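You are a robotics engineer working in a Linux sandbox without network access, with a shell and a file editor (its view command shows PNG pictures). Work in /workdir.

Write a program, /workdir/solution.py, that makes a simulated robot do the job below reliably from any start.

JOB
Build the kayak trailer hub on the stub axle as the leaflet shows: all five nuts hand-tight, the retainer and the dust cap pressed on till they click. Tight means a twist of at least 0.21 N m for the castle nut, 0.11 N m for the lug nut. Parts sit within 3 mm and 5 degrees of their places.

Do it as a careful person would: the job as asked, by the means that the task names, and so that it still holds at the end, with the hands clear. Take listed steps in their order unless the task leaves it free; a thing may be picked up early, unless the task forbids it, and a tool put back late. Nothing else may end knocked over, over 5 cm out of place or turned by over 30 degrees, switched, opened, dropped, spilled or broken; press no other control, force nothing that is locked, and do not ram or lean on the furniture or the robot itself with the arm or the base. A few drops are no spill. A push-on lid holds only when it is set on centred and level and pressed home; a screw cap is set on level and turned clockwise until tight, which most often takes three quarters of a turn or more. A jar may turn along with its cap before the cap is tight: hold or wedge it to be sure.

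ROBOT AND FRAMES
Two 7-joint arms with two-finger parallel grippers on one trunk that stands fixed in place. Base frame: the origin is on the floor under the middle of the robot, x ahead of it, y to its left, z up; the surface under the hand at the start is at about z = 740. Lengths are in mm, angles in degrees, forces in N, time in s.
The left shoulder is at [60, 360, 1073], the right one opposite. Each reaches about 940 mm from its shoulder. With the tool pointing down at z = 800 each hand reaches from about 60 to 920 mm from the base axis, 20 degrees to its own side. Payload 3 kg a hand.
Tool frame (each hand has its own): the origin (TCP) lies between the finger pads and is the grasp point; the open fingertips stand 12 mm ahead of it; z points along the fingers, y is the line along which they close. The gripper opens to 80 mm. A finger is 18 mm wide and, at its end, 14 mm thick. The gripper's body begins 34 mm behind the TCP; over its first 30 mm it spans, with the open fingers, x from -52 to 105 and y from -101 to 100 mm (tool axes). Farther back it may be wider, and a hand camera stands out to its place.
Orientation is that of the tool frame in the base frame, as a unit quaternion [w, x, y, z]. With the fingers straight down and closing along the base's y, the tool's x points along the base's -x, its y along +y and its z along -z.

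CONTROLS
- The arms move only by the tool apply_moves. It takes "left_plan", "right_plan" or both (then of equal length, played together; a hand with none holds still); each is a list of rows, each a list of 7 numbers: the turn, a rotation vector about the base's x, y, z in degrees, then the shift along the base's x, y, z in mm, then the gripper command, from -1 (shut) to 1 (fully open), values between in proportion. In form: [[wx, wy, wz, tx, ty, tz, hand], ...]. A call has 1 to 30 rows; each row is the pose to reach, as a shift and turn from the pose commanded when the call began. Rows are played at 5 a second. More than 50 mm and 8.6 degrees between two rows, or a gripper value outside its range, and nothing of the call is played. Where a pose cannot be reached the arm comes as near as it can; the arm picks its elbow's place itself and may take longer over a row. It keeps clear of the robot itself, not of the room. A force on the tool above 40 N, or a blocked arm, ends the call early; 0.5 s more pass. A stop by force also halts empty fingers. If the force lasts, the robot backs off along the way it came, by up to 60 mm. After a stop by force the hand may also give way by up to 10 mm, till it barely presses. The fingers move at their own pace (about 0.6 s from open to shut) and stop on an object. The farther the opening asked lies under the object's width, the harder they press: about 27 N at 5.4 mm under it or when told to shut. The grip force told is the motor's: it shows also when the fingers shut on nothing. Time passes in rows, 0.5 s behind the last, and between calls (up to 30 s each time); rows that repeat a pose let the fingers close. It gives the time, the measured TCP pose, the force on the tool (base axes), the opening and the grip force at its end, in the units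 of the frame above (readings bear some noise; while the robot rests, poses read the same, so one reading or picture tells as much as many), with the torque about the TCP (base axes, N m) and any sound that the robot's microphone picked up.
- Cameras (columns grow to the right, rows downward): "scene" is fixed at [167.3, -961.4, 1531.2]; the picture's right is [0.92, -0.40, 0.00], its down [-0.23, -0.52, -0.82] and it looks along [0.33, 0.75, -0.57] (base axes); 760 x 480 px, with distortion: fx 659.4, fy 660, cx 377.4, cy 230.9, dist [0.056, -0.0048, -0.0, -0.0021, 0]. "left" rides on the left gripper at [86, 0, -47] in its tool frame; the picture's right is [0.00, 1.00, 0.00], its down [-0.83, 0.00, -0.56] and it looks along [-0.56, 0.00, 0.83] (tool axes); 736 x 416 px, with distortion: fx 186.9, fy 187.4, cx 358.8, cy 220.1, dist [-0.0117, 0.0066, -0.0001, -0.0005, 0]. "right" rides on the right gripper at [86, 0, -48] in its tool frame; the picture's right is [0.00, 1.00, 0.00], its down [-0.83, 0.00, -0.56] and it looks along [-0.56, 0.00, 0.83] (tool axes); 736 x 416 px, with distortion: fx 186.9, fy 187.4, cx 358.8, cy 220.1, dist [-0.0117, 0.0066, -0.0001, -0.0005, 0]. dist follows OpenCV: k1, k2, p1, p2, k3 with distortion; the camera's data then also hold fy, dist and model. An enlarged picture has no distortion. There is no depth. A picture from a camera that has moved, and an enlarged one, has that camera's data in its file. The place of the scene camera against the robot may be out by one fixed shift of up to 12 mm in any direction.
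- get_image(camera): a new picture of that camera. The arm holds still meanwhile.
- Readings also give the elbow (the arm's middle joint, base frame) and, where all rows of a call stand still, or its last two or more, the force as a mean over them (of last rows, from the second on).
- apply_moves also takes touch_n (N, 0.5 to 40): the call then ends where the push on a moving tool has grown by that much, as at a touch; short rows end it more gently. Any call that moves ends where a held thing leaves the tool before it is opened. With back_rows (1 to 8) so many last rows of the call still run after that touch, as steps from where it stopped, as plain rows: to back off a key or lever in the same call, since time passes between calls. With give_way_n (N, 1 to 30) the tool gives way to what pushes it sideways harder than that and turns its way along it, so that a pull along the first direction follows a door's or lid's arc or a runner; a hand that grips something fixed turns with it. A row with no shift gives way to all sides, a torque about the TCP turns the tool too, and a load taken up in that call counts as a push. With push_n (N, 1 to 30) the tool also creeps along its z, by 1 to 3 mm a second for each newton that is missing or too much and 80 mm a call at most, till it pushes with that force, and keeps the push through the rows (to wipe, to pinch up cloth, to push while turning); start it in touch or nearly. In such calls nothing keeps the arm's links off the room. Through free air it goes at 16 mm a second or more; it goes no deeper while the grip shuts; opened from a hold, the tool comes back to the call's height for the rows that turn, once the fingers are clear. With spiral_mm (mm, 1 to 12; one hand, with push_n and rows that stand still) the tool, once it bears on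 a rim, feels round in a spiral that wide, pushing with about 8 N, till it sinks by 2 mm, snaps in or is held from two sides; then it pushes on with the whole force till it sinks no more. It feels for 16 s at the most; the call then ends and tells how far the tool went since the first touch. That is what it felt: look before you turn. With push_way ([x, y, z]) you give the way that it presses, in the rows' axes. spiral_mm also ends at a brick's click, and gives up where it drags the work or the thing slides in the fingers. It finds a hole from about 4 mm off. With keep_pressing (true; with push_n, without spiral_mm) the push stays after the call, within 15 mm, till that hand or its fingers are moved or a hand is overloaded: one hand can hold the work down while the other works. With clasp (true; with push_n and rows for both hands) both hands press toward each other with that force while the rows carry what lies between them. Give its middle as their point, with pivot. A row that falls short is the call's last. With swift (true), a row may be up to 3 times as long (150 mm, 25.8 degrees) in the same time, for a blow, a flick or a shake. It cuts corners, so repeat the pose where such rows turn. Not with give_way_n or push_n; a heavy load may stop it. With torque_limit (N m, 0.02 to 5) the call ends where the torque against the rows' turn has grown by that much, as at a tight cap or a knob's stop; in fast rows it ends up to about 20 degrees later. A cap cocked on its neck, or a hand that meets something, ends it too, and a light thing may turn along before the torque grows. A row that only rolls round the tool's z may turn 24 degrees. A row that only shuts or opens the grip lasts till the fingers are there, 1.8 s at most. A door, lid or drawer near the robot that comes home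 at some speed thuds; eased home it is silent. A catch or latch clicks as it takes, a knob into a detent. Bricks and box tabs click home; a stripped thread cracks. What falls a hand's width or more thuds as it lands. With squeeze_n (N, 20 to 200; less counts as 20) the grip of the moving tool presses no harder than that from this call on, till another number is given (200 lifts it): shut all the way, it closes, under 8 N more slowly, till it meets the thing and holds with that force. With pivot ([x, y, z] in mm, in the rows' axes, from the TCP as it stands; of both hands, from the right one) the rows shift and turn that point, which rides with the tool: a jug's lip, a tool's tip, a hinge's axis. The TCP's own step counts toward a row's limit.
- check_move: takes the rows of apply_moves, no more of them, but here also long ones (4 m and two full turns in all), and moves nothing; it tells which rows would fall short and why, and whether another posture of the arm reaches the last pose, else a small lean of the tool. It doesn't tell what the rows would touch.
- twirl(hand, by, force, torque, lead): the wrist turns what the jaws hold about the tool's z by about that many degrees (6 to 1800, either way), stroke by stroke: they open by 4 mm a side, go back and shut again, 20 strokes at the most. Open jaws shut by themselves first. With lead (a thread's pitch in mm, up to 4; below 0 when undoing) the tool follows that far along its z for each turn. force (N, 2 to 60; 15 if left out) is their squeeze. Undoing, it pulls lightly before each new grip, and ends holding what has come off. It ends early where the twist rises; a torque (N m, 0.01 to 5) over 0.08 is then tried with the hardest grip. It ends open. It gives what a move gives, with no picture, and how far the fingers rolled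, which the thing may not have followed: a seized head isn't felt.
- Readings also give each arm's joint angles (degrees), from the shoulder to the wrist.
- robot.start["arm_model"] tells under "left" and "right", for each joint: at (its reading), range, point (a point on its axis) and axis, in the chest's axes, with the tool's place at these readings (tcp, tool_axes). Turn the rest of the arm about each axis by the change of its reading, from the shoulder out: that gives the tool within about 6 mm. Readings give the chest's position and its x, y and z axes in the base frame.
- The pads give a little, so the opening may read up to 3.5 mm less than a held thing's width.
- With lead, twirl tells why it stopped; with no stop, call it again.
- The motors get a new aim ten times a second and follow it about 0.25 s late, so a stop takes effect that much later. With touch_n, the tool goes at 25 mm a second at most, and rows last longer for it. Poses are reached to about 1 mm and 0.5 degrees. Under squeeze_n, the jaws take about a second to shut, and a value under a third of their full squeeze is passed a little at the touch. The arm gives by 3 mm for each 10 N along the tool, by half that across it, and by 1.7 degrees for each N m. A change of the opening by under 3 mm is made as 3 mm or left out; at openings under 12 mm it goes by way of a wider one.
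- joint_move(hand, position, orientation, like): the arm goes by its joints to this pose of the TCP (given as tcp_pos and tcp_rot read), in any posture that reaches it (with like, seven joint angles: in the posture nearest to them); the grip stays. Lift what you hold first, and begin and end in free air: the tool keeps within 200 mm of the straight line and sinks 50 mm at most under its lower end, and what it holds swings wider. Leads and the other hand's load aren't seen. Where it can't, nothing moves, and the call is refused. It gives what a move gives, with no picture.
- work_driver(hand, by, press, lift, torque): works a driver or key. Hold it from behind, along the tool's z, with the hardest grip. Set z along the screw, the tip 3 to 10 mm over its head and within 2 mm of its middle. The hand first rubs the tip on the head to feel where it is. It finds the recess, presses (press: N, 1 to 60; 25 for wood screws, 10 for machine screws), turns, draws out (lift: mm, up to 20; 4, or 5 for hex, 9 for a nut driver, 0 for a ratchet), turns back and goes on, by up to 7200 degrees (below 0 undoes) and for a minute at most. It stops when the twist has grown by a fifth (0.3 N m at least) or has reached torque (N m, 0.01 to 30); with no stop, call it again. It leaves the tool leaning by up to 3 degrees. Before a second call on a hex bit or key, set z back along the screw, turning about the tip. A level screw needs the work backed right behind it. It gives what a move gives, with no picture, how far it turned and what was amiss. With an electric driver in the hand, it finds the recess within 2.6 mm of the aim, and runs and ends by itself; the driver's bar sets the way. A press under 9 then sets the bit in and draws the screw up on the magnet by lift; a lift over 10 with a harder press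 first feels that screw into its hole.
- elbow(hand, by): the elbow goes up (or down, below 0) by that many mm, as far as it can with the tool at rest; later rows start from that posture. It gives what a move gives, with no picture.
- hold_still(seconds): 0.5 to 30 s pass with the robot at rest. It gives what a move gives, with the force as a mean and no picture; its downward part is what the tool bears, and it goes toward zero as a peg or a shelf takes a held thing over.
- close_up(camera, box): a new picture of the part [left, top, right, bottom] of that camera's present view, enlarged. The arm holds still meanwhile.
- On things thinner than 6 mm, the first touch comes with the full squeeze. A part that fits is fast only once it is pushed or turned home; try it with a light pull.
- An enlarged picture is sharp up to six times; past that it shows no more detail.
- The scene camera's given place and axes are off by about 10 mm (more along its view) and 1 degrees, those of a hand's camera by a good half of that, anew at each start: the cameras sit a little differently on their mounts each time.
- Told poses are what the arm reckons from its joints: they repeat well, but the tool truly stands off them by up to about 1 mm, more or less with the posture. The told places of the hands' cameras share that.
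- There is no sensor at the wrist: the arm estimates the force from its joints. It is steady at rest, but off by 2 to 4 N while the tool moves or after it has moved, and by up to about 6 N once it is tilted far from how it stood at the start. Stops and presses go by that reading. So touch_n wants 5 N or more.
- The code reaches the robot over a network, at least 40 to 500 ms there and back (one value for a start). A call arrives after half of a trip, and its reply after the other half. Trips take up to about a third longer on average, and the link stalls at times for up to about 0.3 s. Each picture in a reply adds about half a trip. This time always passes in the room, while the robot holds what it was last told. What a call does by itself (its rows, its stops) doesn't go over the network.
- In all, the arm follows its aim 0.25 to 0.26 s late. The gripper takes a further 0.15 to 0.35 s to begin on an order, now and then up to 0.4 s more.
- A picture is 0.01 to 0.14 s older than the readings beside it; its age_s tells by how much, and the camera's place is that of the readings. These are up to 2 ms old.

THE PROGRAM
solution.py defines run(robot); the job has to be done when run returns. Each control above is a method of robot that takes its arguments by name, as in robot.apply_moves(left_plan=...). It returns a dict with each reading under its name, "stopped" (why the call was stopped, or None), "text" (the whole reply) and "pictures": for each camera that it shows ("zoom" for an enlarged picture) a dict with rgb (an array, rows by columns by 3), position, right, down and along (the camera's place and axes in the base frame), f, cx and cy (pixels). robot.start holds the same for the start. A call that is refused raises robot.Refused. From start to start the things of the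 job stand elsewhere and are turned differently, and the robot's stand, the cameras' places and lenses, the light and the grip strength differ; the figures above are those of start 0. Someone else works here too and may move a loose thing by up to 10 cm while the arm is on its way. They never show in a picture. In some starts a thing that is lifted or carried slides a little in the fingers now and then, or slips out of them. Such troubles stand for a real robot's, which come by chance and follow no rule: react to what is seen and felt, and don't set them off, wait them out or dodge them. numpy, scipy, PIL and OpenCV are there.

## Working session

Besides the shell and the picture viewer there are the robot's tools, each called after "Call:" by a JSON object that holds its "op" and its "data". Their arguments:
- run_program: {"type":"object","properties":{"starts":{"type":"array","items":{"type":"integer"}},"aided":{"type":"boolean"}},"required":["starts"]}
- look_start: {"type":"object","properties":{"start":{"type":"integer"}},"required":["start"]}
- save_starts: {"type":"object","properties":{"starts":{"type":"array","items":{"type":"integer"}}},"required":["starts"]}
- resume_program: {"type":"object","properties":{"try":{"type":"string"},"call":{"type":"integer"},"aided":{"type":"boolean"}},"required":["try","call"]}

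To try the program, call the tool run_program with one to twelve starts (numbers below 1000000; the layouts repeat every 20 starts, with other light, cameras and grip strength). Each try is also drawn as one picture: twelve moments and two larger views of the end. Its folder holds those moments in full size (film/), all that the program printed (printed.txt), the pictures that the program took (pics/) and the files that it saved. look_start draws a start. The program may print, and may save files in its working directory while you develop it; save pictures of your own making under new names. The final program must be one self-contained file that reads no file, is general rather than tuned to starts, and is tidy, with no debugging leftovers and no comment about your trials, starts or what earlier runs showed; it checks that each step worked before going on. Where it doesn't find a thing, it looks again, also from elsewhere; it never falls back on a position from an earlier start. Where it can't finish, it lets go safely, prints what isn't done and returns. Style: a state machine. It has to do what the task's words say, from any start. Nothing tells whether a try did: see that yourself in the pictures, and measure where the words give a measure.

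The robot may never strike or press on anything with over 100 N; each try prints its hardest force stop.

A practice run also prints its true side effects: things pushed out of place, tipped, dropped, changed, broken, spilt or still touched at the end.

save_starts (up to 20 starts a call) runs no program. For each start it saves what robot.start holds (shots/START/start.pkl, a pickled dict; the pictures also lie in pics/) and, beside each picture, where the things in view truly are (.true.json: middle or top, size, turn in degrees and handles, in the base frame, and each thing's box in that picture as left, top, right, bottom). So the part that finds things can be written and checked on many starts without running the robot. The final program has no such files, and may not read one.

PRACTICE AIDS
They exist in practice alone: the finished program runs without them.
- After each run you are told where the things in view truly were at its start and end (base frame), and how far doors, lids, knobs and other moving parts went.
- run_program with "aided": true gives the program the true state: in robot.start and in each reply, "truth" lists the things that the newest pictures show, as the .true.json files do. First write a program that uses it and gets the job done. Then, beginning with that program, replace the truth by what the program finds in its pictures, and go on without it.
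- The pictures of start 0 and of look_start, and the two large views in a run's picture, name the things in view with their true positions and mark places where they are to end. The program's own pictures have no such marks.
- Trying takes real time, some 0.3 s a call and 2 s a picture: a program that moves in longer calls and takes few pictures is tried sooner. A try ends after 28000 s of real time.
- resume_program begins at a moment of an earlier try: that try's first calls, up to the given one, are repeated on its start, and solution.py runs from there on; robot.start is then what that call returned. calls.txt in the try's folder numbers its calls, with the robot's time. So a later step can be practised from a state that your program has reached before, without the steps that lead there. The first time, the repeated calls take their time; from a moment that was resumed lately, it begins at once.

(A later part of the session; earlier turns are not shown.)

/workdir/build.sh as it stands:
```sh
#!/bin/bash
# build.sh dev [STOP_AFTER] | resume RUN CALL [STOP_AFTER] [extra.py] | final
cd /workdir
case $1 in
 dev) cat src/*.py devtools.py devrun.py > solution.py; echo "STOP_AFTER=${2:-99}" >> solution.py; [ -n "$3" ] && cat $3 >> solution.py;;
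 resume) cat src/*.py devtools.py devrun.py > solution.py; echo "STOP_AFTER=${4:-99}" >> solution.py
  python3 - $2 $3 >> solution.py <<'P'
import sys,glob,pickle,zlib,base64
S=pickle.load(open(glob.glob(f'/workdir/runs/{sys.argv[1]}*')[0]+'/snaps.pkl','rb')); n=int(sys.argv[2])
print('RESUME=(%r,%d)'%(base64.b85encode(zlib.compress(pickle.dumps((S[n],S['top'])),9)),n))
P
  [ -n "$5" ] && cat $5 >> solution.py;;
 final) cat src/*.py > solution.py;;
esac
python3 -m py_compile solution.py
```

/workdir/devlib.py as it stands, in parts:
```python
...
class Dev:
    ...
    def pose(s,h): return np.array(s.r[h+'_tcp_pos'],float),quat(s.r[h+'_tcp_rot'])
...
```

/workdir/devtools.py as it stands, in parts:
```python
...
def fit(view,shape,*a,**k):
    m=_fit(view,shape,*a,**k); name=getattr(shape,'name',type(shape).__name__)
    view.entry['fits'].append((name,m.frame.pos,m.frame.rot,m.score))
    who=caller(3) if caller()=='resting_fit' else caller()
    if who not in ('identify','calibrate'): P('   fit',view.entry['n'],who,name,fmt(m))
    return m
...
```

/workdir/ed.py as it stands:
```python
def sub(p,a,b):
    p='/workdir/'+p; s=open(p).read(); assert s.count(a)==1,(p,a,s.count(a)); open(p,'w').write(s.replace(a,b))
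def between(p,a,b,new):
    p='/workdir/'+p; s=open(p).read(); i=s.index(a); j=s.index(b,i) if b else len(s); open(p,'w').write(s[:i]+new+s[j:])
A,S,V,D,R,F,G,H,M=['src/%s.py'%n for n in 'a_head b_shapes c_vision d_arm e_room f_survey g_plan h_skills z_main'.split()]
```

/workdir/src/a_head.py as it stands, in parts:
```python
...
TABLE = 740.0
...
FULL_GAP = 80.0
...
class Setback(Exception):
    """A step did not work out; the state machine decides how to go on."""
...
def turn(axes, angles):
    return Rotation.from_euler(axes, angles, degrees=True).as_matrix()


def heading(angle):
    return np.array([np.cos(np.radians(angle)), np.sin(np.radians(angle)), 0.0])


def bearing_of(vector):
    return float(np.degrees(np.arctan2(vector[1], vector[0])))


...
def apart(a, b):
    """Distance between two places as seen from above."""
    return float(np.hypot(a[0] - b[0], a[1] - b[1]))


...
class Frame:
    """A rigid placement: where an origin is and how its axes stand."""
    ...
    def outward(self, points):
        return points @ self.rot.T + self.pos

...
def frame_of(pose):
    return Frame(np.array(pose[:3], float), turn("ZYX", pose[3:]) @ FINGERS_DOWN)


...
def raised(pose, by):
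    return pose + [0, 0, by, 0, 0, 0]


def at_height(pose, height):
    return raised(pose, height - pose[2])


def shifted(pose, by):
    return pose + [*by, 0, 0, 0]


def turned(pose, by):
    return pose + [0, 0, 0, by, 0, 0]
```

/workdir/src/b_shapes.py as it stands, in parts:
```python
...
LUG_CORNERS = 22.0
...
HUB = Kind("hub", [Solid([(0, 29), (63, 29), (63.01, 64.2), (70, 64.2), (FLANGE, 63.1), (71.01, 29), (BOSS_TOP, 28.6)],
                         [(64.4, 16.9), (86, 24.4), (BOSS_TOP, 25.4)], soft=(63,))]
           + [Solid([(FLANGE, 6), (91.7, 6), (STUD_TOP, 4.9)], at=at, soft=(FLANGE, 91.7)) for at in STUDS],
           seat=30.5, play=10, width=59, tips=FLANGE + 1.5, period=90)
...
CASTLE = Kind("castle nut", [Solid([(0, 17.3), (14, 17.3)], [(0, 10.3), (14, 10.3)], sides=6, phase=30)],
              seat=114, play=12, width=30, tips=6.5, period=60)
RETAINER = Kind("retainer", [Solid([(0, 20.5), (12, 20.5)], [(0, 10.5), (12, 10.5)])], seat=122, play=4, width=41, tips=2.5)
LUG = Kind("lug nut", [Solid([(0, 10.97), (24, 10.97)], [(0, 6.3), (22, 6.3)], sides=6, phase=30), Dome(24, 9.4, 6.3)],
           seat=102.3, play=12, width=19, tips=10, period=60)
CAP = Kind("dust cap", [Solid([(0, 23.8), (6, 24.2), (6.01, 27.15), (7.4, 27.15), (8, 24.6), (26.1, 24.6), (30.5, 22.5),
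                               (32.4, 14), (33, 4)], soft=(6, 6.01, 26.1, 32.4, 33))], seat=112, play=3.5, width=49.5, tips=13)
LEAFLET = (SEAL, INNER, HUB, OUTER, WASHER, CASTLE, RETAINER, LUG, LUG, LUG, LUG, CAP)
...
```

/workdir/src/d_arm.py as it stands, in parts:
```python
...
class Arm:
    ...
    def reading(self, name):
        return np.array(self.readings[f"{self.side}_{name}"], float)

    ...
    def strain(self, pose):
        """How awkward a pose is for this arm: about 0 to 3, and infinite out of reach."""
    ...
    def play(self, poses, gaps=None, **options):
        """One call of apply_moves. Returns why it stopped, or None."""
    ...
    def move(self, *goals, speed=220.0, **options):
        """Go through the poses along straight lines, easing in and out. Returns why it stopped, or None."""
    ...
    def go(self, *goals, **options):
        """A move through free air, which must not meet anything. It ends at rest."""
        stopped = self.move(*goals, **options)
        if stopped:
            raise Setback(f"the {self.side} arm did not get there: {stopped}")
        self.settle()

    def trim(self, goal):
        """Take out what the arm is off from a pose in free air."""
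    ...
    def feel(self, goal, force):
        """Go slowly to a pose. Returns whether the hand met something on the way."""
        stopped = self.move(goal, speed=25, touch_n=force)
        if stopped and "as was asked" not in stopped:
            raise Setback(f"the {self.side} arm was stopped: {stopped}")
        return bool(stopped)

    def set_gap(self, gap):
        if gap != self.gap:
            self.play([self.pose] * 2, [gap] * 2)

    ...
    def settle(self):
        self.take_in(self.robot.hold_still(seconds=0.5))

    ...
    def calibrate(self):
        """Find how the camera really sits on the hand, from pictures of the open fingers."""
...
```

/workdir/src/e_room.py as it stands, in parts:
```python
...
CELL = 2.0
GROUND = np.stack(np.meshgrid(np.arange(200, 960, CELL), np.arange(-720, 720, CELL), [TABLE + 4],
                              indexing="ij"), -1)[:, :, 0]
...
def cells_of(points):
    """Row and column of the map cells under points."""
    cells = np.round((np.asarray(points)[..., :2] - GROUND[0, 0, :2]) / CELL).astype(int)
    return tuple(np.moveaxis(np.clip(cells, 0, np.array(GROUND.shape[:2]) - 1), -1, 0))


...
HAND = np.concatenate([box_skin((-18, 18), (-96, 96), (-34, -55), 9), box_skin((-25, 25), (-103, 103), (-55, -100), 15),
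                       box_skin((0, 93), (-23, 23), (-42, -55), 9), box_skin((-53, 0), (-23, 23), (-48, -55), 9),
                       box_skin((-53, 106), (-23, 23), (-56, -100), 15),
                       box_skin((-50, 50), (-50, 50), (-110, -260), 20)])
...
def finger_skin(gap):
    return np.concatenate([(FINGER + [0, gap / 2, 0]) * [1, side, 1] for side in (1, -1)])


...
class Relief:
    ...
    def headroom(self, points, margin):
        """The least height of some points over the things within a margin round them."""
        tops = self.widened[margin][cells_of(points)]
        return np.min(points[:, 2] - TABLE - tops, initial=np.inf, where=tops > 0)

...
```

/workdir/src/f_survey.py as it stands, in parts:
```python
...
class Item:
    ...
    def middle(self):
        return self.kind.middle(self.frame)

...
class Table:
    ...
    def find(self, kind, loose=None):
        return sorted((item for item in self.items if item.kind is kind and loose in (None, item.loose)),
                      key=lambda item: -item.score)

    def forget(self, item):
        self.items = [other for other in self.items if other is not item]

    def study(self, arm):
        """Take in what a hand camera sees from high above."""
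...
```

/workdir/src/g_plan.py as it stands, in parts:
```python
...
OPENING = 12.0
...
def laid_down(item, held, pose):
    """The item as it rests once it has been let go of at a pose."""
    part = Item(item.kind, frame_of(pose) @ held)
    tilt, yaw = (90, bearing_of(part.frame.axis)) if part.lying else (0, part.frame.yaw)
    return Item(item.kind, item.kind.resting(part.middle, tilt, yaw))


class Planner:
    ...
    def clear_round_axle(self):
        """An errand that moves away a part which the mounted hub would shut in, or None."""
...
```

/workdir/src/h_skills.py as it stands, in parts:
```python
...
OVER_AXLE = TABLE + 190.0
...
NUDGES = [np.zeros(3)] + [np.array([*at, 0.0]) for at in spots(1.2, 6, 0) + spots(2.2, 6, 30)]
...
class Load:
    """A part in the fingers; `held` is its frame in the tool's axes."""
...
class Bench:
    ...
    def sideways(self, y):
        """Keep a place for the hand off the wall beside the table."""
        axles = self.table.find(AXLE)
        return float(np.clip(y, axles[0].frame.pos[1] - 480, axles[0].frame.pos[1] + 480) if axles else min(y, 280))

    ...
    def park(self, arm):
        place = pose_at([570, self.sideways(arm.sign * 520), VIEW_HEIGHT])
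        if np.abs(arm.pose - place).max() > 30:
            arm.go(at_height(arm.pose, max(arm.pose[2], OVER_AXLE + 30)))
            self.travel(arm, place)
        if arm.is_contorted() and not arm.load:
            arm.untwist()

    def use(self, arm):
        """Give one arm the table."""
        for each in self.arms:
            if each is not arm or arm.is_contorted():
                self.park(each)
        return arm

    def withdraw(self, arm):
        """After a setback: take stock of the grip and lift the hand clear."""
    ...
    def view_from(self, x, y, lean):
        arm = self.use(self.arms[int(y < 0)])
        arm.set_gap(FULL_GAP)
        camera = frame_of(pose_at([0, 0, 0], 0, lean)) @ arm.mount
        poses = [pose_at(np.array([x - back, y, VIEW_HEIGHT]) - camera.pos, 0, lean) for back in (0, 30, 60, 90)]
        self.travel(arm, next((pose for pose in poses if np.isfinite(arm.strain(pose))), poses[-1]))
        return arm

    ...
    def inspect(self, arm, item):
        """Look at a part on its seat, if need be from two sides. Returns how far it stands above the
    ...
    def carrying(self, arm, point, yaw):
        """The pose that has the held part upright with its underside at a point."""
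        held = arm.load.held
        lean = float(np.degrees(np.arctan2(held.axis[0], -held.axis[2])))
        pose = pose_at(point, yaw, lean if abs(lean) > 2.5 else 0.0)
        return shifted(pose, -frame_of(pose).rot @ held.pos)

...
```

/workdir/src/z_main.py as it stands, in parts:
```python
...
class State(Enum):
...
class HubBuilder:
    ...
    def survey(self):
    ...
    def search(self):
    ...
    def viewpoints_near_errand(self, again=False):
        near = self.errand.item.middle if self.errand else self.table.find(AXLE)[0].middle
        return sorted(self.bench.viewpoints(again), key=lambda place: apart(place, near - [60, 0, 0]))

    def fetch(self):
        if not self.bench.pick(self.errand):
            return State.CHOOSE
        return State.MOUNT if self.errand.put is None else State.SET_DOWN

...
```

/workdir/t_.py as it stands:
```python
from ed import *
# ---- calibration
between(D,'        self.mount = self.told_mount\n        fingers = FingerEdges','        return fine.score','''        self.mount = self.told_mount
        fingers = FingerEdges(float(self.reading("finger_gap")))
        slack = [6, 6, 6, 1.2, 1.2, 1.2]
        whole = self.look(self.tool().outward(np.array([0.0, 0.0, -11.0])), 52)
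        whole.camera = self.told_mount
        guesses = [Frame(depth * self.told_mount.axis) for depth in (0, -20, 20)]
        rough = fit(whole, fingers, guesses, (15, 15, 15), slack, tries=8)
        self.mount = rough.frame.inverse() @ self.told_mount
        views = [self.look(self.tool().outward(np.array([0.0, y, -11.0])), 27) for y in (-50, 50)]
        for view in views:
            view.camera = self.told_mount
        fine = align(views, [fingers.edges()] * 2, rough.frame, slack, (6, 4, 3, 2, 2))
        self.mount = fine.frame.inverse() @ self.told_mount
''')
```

```bash
cd /workdir; cat >> t_.py <<'P'
sub(H,'''((535, 240, 15), (600, 130, 10), (480, 280, 20)):''','''((430, 240, 25), (480, 130, 20), (535, 280, 15)):''')
sub(H,'arm.calibrate() > 0.2:','arm.calibrate() > 0.3:')
# ---- helpers
sub(A,'''def crossing(eyes, points):''','''def spun(frame, about, angle):
    """A frame turned about the plumb line through a point."""
    return Frame(about, turn("z", angle)) @ Frame(frame.pos - about, frame.rot)


def crossing(eyes, points):''')
sub(S,'seat=40, play=8,','seat=40, play=62,')
# ---- travel and carry
between(H,'    def travel(self, arm, goal):','    def park(self, arm):','''    @staticmethod
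    def safe_heights(arm, path, relief, floor, over):
        """The heights along a path that keep hand and load that far over the table, and over the things on it."""
        load = arm.load
        body = [HAND, finger_skin(load.width if load else arm.gap)]
        body = np.concatenate(body + [load.held.outward(load.item.kind.skin)] if load else body)
        swept = [frame_of(pose).outward(body) for pose in path]
        return path[:, 2] - [min(relief.headroom(points, 20) - over, points[:, 2].min() - TABLE - floor) for points in swept]

    def travel(self, arm, goal):
        """Take the hand to a pose, high over all that is on the way."""
        height = self.safe_heights(arm, np.linspace(arm.pose, goal, 24), self.table.relief(), 110, 22).max()
        arm.go(*(at_height(pose, max(pose[2], height)) for pose in (arm.pose, goal)), goal)
        arm.pose[:3] = arm.reading("tcp_pos")

    def carry(self, arm, goal):
        """Take a load to a pose: low, and over bare table where that can be, so that a fall would do no harm."""
        load, way = arm.load, goal - arm.pose
        relief = self.table.relief([load.item])
        from_edge = cv2.distanceTransform(self.table.top.astype(np.uint8), cv2.DIST_L2, 5) * CELL

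        def route(bend):
            count = max((apart(goal, arm.pose) + 1.5 * abs(bend)) / 28, np.linalg.norm(way[3:]) / 7)
            share = np.linspace(0, 1, 3 + int(count))[:, None]
            path = arm.pose + share * way
            path[:, :3] += bend * np.sin(np.pi * share) * heading(bearing_of(way) + 90)
            path[:, 2] = ndimage.maximum_filter1d(self.safe_heights(arm, path, relief, 22, 12), 3)
            path[[0, -1], 2] = np.maximum(path[[0, -1], 2], [arm.pose[2], goal[2]])
            return path

        def risk(pose):
            part = (frame_of(pose) @ load.held).outward(load.item.kind.skin)
            return (part[:, 2].min() - TABLE + 80 * np.isfinite(relief.headroom(part, 6))
                    + 2 * max(0.0, 90 - from_edge[cells_of(pose)]) + 10 * abs(pose[1] - self.sideways(pose[1]))
                    + 20 * min(arm.strain(pose), 30))

        arm.go(*min(map(route, (0, 50, -50, 100, -100, 150, -150)), key=lambda path: sum(map(risk, path))), goal)
        arm.pose[:3] = arm.reading("tcp_pos")

''')
between(H,'        if not arm.load and arm.gap == 0:','    # ---- looking','''        if not arm.load:
            if arm.gap < arm.reading("finger_gap") - 2:
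                arm.set_gap(min(FULL_GAP, float(arm.reading("finger_gap")) + OPENING))
            arm.go(at_height(arm.pose, max(arm.pose[2], OVER_AXLE)), speed=100)

''')
sub(H,'''        match = fit(view, kind, guesses, (3, 3, 4), [2,''','''        if load.item.lying:
            guesses += [spun(guesses[0], kind.middle(guesses[0]), spin) for spin in (-30, -15, 15, 30)]
        match = fit(view, kind, guesses, (3, 3, 7), [2,''')
sub(H,'''1.1 * max(kind.radius, kind.height / 2) + 8)''','''1.1 * max(kind.radius, kind.height / 2) + 6 + kind.play / 4)''')
between(H,'            swings = [arm.axle @','            match = fit(view, kind, guesses, (1, 1, kind.play','''            guesses = [spun(middle @ Frame(np.zeros(3), rot), arm.axle.pos, spin)
                       for spin in (range(-9, 10, 3) if kind is LUG else (0,)) for rot in turns]
''')
sub(H,'''hubs[0].frame @ Frame(np.zeros(3), turn("z", spin))''','''spun(hubs[0].frame, hubs[0].frame.pos, spin)''')
sub(H,'''[seat @ Frame(np.zeros(3), turn("z", spin)) for spin in np.arange''','''[spun(seat, seat.pos, spin) for spin in np.arange''')
sub(H,'''        planned = item.frame
''','')
sub(H,'''[Frame(item.middle, turn("z", spin)) @ Frame(planned.pos - item.middle, planned.rot) for spin in spins]''','''[spun(item.frame, item.middle, spin) for spin in spins]''')
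sub(H,'''        arm.load = Load(item, held, errand.width)
        arm.set_gap(0.0)''','''        arm.load = Load(item, held, errand.width)
        arm.set_gap(errand.width - SQUEEZE)''')
sub(H,'PITCH = 1.5\n','PITCH = 1.5\nSQUEEZE = 5.5\nTO_AND_FRO = (6, 12, 6, 0, -6, -12, -6, 0)\n')
sub(H,'self.travel(arm, raised(put, 25))','self.carry(arm, raised(put, 25))')
sub(H,'self.travel(arm, self.carrying(arm, [*self.seat_of','self.carry(arm, self.carrying(arm, [*self.seat_of')
sub(H,'        item.frame = laid_down(item, arm.load.held, arm.pose).frame\n','        item.frame, item.hemmed = laid_down(item, arm.load.held, arm.pose).frame, False\n')
between(H,'        goal = at_height(above, arm.axle.pos[2] + lowest)','    # ---- fastening','''        for nudge in NUDGES:
            goal = shifted(at_height(above, arm.axle.pos[2] + lowest), nudge)
            if self.work_down(arm, goal, 6):
                arm.settle()
                return arm.trim(at_height(goal, max(goal[2], arm.reading("tcp_pos")[2])))
            arm.go(raised(arm.pose, 5), speed=60)
        raise Setback(f"the {arm.load.item.kind.name} does not go onto the axle")

    def lower_to_touch(self, arm, above, depth):
        kind = arm.load.item.kind
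        for nudge in NUDGES:
            goal = shifted(raised(above, -depth - 4), nudge)
            if kind is HUB:
                self.work_down(arm, goal, 12)
            else:
                arm.feel(goal, 6)
            if arm.reading("tcp_pos")[2] < above[2] - depth + kind.play:
                return
            arm.go(raised(arm.pose, 6), speed=60)
        raise Setback(f"the {kind.name} does not go onto its seat")

    @staticmethod
    def work_down(arm, goal, force):
        """Lower the load; where it binds, twist it to and fro under a light push. Returns whether it got there."""
        reached = np.inf
        while arm.feel(goal, force):
            if arm.pose[2] > reached - 1:
                return False
            reached = arm.pose[2]
            pushed = at_height(goal, max(goal[2], reached - 2 - force / 3))
            if arm.play([turned(pushed, angle) for angle in TO_AND_FRO]):
                raise Setback(f"the {arm.side} arm was stopped on the axle")
        return True

''')
sub(H,'''                break
        arm.move(touch, speed=60)''','''                break
        if item.kind not in CLICKING:
            arm.play([turned(arm.pose, angle) for angle in TO_AND_FRO * 2])
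        arm.move(touch, speed=60)''')
sub(H,'''"""Press on a part with the fingertips, till it clicks or the force is reached."""''','''"""Press on a part with the fingertips till it clicks or the force is reached; twist one that only binds."""''')
sub(S,'''LUG, LUG, LUG, LUG, CAP)
''','''LUG, LUG, LUG, LUG, CAP)
NUTS, CLICKING = (CASTLE, LUG), (RETAINER, CAP)
''')
# ---- planner
sub(F,'''`stud` is where a lug nut sits on the hub."""''','''`stud` is where a lug nut sits on the hub, and
    `hemmed` tells that its neighbours have kept the hand from it."""''')
sub(F,'''    stud: int = None
''','''    stud: int = None
    hemmed: bool = False
''')
sub(G,'''        ways = [(bearing_of(item.frame.axis) + 90 * k, kind.height if k % 2 else LUG_CORNERS) for k in range(4)]
''','''        yaws = bearing_of(item.frame.axis) + np.add.outer([0, 180], [0, 45, 60, 75, 90, 105, 120, 135]).ravel()
        ways = [(yaw, float(np.ptp(item.frame.outward(kind.skin) @ heading(yaw + 90)))) for yaw in yaws]
''')
sub(G,'cost + (item.lying and width != LUG_CORNERS))]','cost + item.lying * (width - LUG_CORNERS) / 8)]')
sub(G,'''        cells = np.argwhere((free >''','''        for other in self.table.items:
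            if other.hemmed and other.loose and other is not item:
                free[np.linalg.norm(GROUND - other.middle, axis=-1) < item.kind.radius + 140] = 0
        cells = np.argwhere((free >''')
sub(G,'''from a part, or None."""
''','''from a part, or None."""
        item.hemmed = True
''')
# ---- state machine
between(M,'    def missing(self):','    def survey(self):','''    def needed(self):
        return LEAFLET[self.step + bool(self.mounted):]

    def missing(self):
        """The kinds of parts that are still needed and have not been found."""
        return [kind for kind in self.needed() if len(self.table.find(kind, loose=True)) < self.needed().count(kind)]

''')
sub(M,'''        self.mounted = self.lost = None
''','''        self.mounted = self.lost = None
        self.mishap = np.array([600.0, 0.0, TABLE])
''')
between(M,'''        items = self.table.find(kind, loose=True)
        if not items:''','        self.errand = self.planner.clear_round_axle()','''        if kind in self.missing():
            return State.SEARCH
        items = sorted(self.table.find(kind, loose=True)[:self.needed().count(kind)], key=lambda item: item.lying)
''')
between(M,'    def search(self):','    def fetch(self):','''    def search(self):
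        for kind in set(LEAFLET):
            items = self.table.find(kind, loose=True)
            for item in items if len(items) > self.needed().count(kind) else ():
                self.table.forget(item)
        viewpoints = self.bench.viewpoints(False) + self.bench.viewpoints(True)
        for count, viewpoint in enumerate(sorted(viewpoints, key=lambda place: apart(place, self.mishap - [60, 0, 0]))):
            if count == 4 and self.lost and self.bench.inspect(self.bench.use(self.errand.arm), self.lost) is not None:
                self.mounted, self.lost = self.lost, None
                self.mounted.loose = False
                self.table.items.append(self.mounted)
                return State.SECURE
            self.table.study(self.bench.view_from(*viewpoint))
            if LEAFLET[self.step] not in self.missing():
                self.lost = None
            if not self.missing():
                return State.CHOOSE
        if LEAFLET[self.step] in self.missing():
            print(f"The {LEAFLET[self.step].name} is not found.")
            return State.FINISH
        return State.CHOOSE

''')
sub(M,'''        if kind in (CASTLE, LUG):
''','''        if kind in NUTS:
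''')
sub(M,'elif kind in (RETAINER, CAP) and','elif kind in CLICKING and')
sub(M,'if kind in (CASTLE, LUG, RETAINER, CAP):','if kind in NUTS + CLICKING:')
sub(M,'if high is None or high > 2 or (kind in (RETAINER, CAP) and not arm.sounds):','if high is None or high > 2.8 or (kind in CLICKING and not arm.sounds):')
sub(M,'''            return State.FINISH
        for arm in self.bench.arms:
            self.bench.withdraw(arm)
            if arm.load:
                load, self''','''            return State.FINISH
        if self.errand:
            self.mishap = self.errand.arm.reading("tcp_pos")
        for arm in sorted(self.bench.arms, key=lambda arm: not arm.load):
            self.bench.withdraw(arm)
            if arm.load:
                load, self''')
sub(M,'''        if not self.mounted:
            self.table.study(self.bench.view_from(*self.viewpoints_near_errand()[0]))
        return State.CHOOSE
''','''        return State.SECURE if self.mounted else State.SEARCH
''')
sub(M,'''        if self.mounted:
            return State.SECURE
        kind = LEAFLET''','''        kind = LEAFLET''')
sub(M,'''                for index in range(len(self.bench.viewpoints(again))):
''','''                for index in range(len(self.bench.viewpoints(again))):
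''')
P
python3 t_.py && ./build.sh dev && sed -n 25,135p src/z_main.py
```

```text
        self.bench = Bench(robot)
        self.table = self.bench.table
        self.planner = Planner(self.bench)
        self.step = 0
        self.errand = None
        self.mounted = self.lost = None
        self.mishap = np.array([600.0, 0.0, TABLE])
        self.setbacks = self.errands = 0

    def run(self):
        state = State.SURVEY
        while state is not State.END:
            try:
                state = getattr(self, state.name.lower())()
            except (Setback, self.robot.Refused) as setback:
                print(f"Setback: {setback}")
                self.setbacks += 1
                state = State.END if state is State.FINISH else State.RECOVER

    def needed(self):
        return LEAFLET[self.step + bool(self.mounted):]

    def missing(self):
        """The kinds of parts that are still needed and have not been found."""
        return [kind for kind in self.needed() if len(self.table.find(kind, loose=True)) < self.needed().count(kind)]

    def survey(self):
        for arm in self.bench.arms:
            self.bench.calibrate(arm)
        for again in (False, True):
            if not again or self.missing() or not self.table.find(AXLE):
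                for index in range(len(self.bench.viewpoints(again))):
                    self.table.study(self.bench.view_from(*self.bench.viewpoints(again)[index]))
        if not self.table.find(AXLE):
            raise Setback("the stub axle is not found")
        self.table.chart()
        for arm in self.bench.arms:
            self.bench.gauge(arm)
        if not any(arm.axle for arm in self.bench.arms):
            raise Setback("the tip of the axle is not found")
        return State.CHOOSE

    def choose(self):
        if self.step == len(LEAFLET) or self.errands > self.MOST_ERRANDS:
            return State.FINISH
        kind = LEAFLET[self.step]
        if kind in self.missing():
            return State.SEARCH
        items = sorted(self.table.find(kind, loose=True)[:self.needed().count(kind)], key=lambda item: item.lying)
        self.errand = self.planner.clear_round_axle() if kind is HUB else None
        for plan in (self.planner.advance, self.planner.make_way):
            for item in items:
                self.errand = self.errand or plan(item)
        if not self.errand:
            self.table.forget(items[0])
            raise Setback(f"the hand cannot get at the {kind.name}")
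        self.errands += 1
        return State.FETCH

    def search(self):
        for kind in set(LEAFLET):
            items = self.table.find(kind, loose=True)
            for item in items if len(items) > self.needed().count(kind) else ():
                self.table.forget(item)
        viewpoints = self.bench.viewpoints(False) + self.bench.viewpoints(True)
        for count, viewpoint in enumerate(sorted(viewpoints, key=lambda place: apart(place, self.mishap - [60, 0, 0]))):
            if count == 4 and self.lost and self.bench.inspect(self.bench.use(self.errand.arm), self.lost) is not None:
                self.mounted, self.lost = self.lost, None
                self.mounted.loose = False
                self.table.items.append(self.mounted)
                return State.SECURE
            self.table.study(self.bench.view_from(*viewpoint))
            if LEAFLET[self.step] not in self.missing():
                self.lost = None
            if not self.missing():
                return State.CHOOSE
        if LEAFLET[self.step] in self.missing():
            print(f"The {LEAFLET[self.step].name} is not found.")
            return State.FINISH
        return State.CHOOSE

    def fetch(self):
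        if not self.bench.pick(self.errand):
            return State.CHOOSE
        return State.MOUNT if self.errand.put is None else State.SET_DOWN

    def set_down(self):
        self.bench.put_down(self.errand.arm, self.errand.put)
        return State.CHOOSE

    def mount(self):
        arm, item = self.errand.arm, self.errand.item
        if item.kind is LUG:
            taken = [other.stud for other in self.table.find(LUG, loose=False)]
            choices = [Item(LUG, item.frame, stud=stud) for stud in range(len(STUDS)) if stud not in taken]
            item.stud = min(choices, key=lambda choice: arm.strain(self.bench.over_seat(arm, choice))).stud
        arm.sounds.clear()
        self.lost = item
        self.bench.set_on(arm)
        self.mounted, self.lost = item, None
        return State.SECURE

    def secure(self):
        arm, item, kind = self.bench.use(self.errand.arm), self.mounted, self.mounted.kind
        high = self.bench.inspect(arm, item)
        if high is None:
            self.table.forget(item)
            self.mounted, self.lost = None, item
            raise Setback(f"the {kind.name} is not seen on its seat")
        if kind in NUTS:
            self.bench.screw(arm, item)
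```

```bash
cd /workdir; ls; wc -l src/*; cat build.sh; cat src/z_main.py
```

```text
__pycache__
ba.py
build.sh
devlib.py
devrun.py
devtools.py
ed.py
exp.py
expl.py
finger.pkl
fingerfit.py
mont.py
offl.py
pics
prof.py
runs
shots
shw.py
solution.py
src
start0
sumr.py
t2_.py
t_.py
tlib.py
tr.sh
x1.py
  125 src/a_head.py
  181 src/b_shapes.py
  128 src/c_vision.py
  205 src/d_arm.py
   78 src/e_room.py
  174 src/f_survey.py
  171 src/g_plan.py
  406 src/h_skills.py
  181 src/z_main.py
 1649 total
#!/bin/bash
# build.sh dev [STOP_AFTER] | resume RUN CALL [STOP_AFTER] [extra.py] | final
cd /workdir
case $1 in
 dev) cat src/*.py devtools.py devrun.py > solution.py; echo "STOP_AFTER=${2:-99}" >> solution.py; [ -n "$3" ] && cat $3 >> solution.py;;
 resume) cat src/*.py devtools.py devrun.py > solution.py; echo "STOP_AFTER=${4:-99}" >> solution.py
  python3 - $2 $3 >> solution.py <<'P'
import sys,glob,pickle,zlib,base64
S=pickle.load(open(glob.glob(f'/workdir/runs/{sys.argv[1]}*')[0]+'/snaps.pkl','rb')); n=int(sys.argv[2])
print('RESUME=(%r,%d)'%(base64.b85encode(zlib.compress(pickle.dumps((S[n],S['top'])),9)),n))
P
  [ -n "$5" ] && cat $5 >> solution.py;;
 final) cat src/*.py > solution.py;;
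esac
python3 -m py_compile solution.py


# ---------------------------------------------------------------- the state machine

class State(Enum):
    SURVEY = auto()
    CHOOSE = auto()
    SEARCH = auto()
    FETCH = auto()
    SET_DOWN = auto()
    MOUNT = auto()
    SECURE = auto()
    RECOVER = auto()
    FINISH = auto()
    END = auto()


class HubBuilder:
    """Each state is a method that does its work and names the next state."""
    MOST_SETBACKS = 8
    MOST_ERRANDS = 24

    def __init__(self, robot):
        self.robot = robot
        self.bench = Bench(robot)
        self.table = self.bench.table
        self.planner = Planner(self.bench)
        self.step = 0
        self.errand = None
        self.mounted = self.lost = None
        self.mishap = np.array([600.0, 0.0, TABLE])
        self.setbacks = self.errands = 0

    def run(self):
        state = State.SURVEY
        while state is not State.END:
            try:
                state = getattr(self, state.name.lower())()
            except (Setback, self.robot.Refused) as setback:
                print(f"Setback: {setback}")
                self.setbacks += 1
                state = State.END if state is State.FINISH else State.RECOVER

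    def needed(self):
        return LEAFLET[self.step + bool(self.mounted):]

    def missing(self):
        """The kinds of parts that are still needed and have not been found."""
        return [kind for kind in self.needed() if len(self.table.find(kind, loose=True)) < self.needed().count(kind)]

    def survey(self):
        for arm in self.bench.arms:
            self.bench.calibrate(arm)
        for again in (False, True):
            if not again or self.missing() or not self.table.find(AXLE):
                for index in range(len(self.bench.viewpoints(again))):
                    self.table.study(self.bench.view_from(*self.bench.viewpoints(again)[index]))
        if not self.table.find(AXLE):
            raise Setback("the stub axle is not found")
        self.table.chart()
        for arm in self.bench.arms:
            self.bench.gauge(arm)
        if not any(arm.axle for arm in self.bench.arms):
            raise Setback("the tip of the axle is not found")
        return State.CHOOSE

    def choose(self):
        if self.step == len(LEAFLET) or self.errands > self.MOST_ERRANDS:
            return State.FINISH
        kind = LEAFLET[self.step]
        if kind in self.missing():
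            return State.SEARCH
        items = sorted(self.table.find(kind, loose=True)[:self.needed().count(kind)], key=lambda item: item.lying)
        self.errand = self.planner.clear_round_axle() if kind is HUB else None
        for plan in (self.planner.advance, self.planner.make_way):
            for item in items:
                self.errand = self.errand or plan(item)
        if not self.errand:
            self.table.forget(items[0])
            raise Setback(f"the hand cannot get at the {kind.name}")
        self.errands += 1
        return State.FETCH

    def search(self):
        for kind in set(LEAFLET):
            items = self.table.find(kind, loose=True)
            for item in items if len(items) > self.needed().count(kind) else ():
                self.table.forget(item)
        viewpoints = self.bench.viewpoints(False) + self.bench.viewpoints(True)
        for count, viewpoint in enumerate(sorted(viewpoints, key=lambda place: apart(place, self.mishap - [60, 0, 0]))):
            if count == 4 and self.lost and self.bench.inspect(self.bench.use(self.errand.arm), self.lost) is not None:
                self.mounted, self.lost = self.lost, None
                self.mounted.loose = False
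                self.table.items.append(self.mounted)
                return State.SECURE
            self.table.study(self.bench.view_from(*viewpoint))
            if LEAFLET[self.step] not in self.missing():
                self.lost = None
            if not self.missing():
                return State.CHOOSE
        if LEAFLET[self.step] in self.missing():
            print(f"The {LEAFLET[self.step].name} is not found.")
            return State.FINISH
        return State.CHOOSE

    def fetch(self):
        if not self.bench.pick(self.errand):
            return State.CHOOSE
        return State.MOUNT if self.errand.put is None else State.SET_DOWN

    def set_down(self):
        self.bench.put_down(self.errand.arm, self.errand.put)
        return State.CHOOSE

    def mount(self):
        arm, item = self.errand.arm, self.errand.item
        if item.kind is LUG:
            taken = [other.stud for other in self.table.find(LUG, loose=False)]
            choices = [Item(LUG, item.frame, stud=stud) for stud in range(len(STUDS)) if stud not in taken]
            item.stud = min(choices, key=lambda choice: arm.strain(self.bench.over_seat(arm, choice))).stud
        arm.sounds.clear()
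        self.lost = item
        self.bench.set_on(arm)
        self.mounted, self.lost = item, None
        return State.SECURE

    def secure(self):
        arm, item, kind = self.bench.use(self.errand.arm), self.mounted, self.mounted.kind
        high = self.bench.inspect(arm, item)
        if high is None:
            self.table.forget(item)
            self.mounted, self.lost = None, item
            raise Setback(f"the {kind.name} is not seen on its seat")
        if kind in NUTS:
            self.bench.screw(arm, item)
        elif kind in CLICKING and not arm.sounds:
            self.bench.press(arm, item, kind.height, 23.0 if kind is RETAINER else 0.0, 35)
        elif kind is HUB and high > 2:
            self.bench.press(arm, item, BOSS_TOP, 44.0, 25)
        elif kind is OUTER and high > 8 or kind is WASHER and high > 4:
            self.bench.press(arm, item, kind.height, 23.0, 20)
        if kind in NUTS + CLICKING:
            high = self.bench.inspect(arm, item)
            if high is None or high > 2.8 or (kind in CLICKING and not arm.sounds):
                raise Setback(f"the {kind.name} is not home")
        self.step, self.mounted, self.lost, self.setbacks, self.errands = self.step + 1, None, None, 0, 0
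        return State.CHOOSE

    def recover(self):
        if self.setbacks > self.MOST_SETBACKS:
            return State.FINISH
        if self.errand:
            self.mishap = self.errand.arm.reading("tcp_pos")
        for arm in sorted(self.bench.arms, key=lambda arm: not arm.load):
            self.bench.withdraw(arm)
            if arm.load:
                load, self.lost = arm.load, None
                load.item.stud = None
                for put in self.planner.put_poses(arm, load.item, load.held, self.errand.grasp[4], load.width)[:1]:
                    self.bench.put_down(arm, put)
                    return State.CHOOSE
                return State.FINISH
        if not any(arm.axle for arm in self.bench.arms):
            return State.SURVEY
        return State.SECURE if self.mounted else State.SEARCH

    def finish(self):
        undone = [kind.name for kind in LEAFLET[self.step:]]
        print(f"Not done: {', '.join(undone)}." if undone else "The hub is built.")
        for arm in self.bench.arms:
            if arm.load:
                arm.move(at_height(arm.pose, TABLE), speed=25, touch_n=12)
                self.bench.let_go(arm)
            self.bench.withdraw(arm)
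        for arm in self.bench.arms:
            self.bench.park(arm)
        return State.END


def run(robot):
    HubBuilder(robot).run()
```

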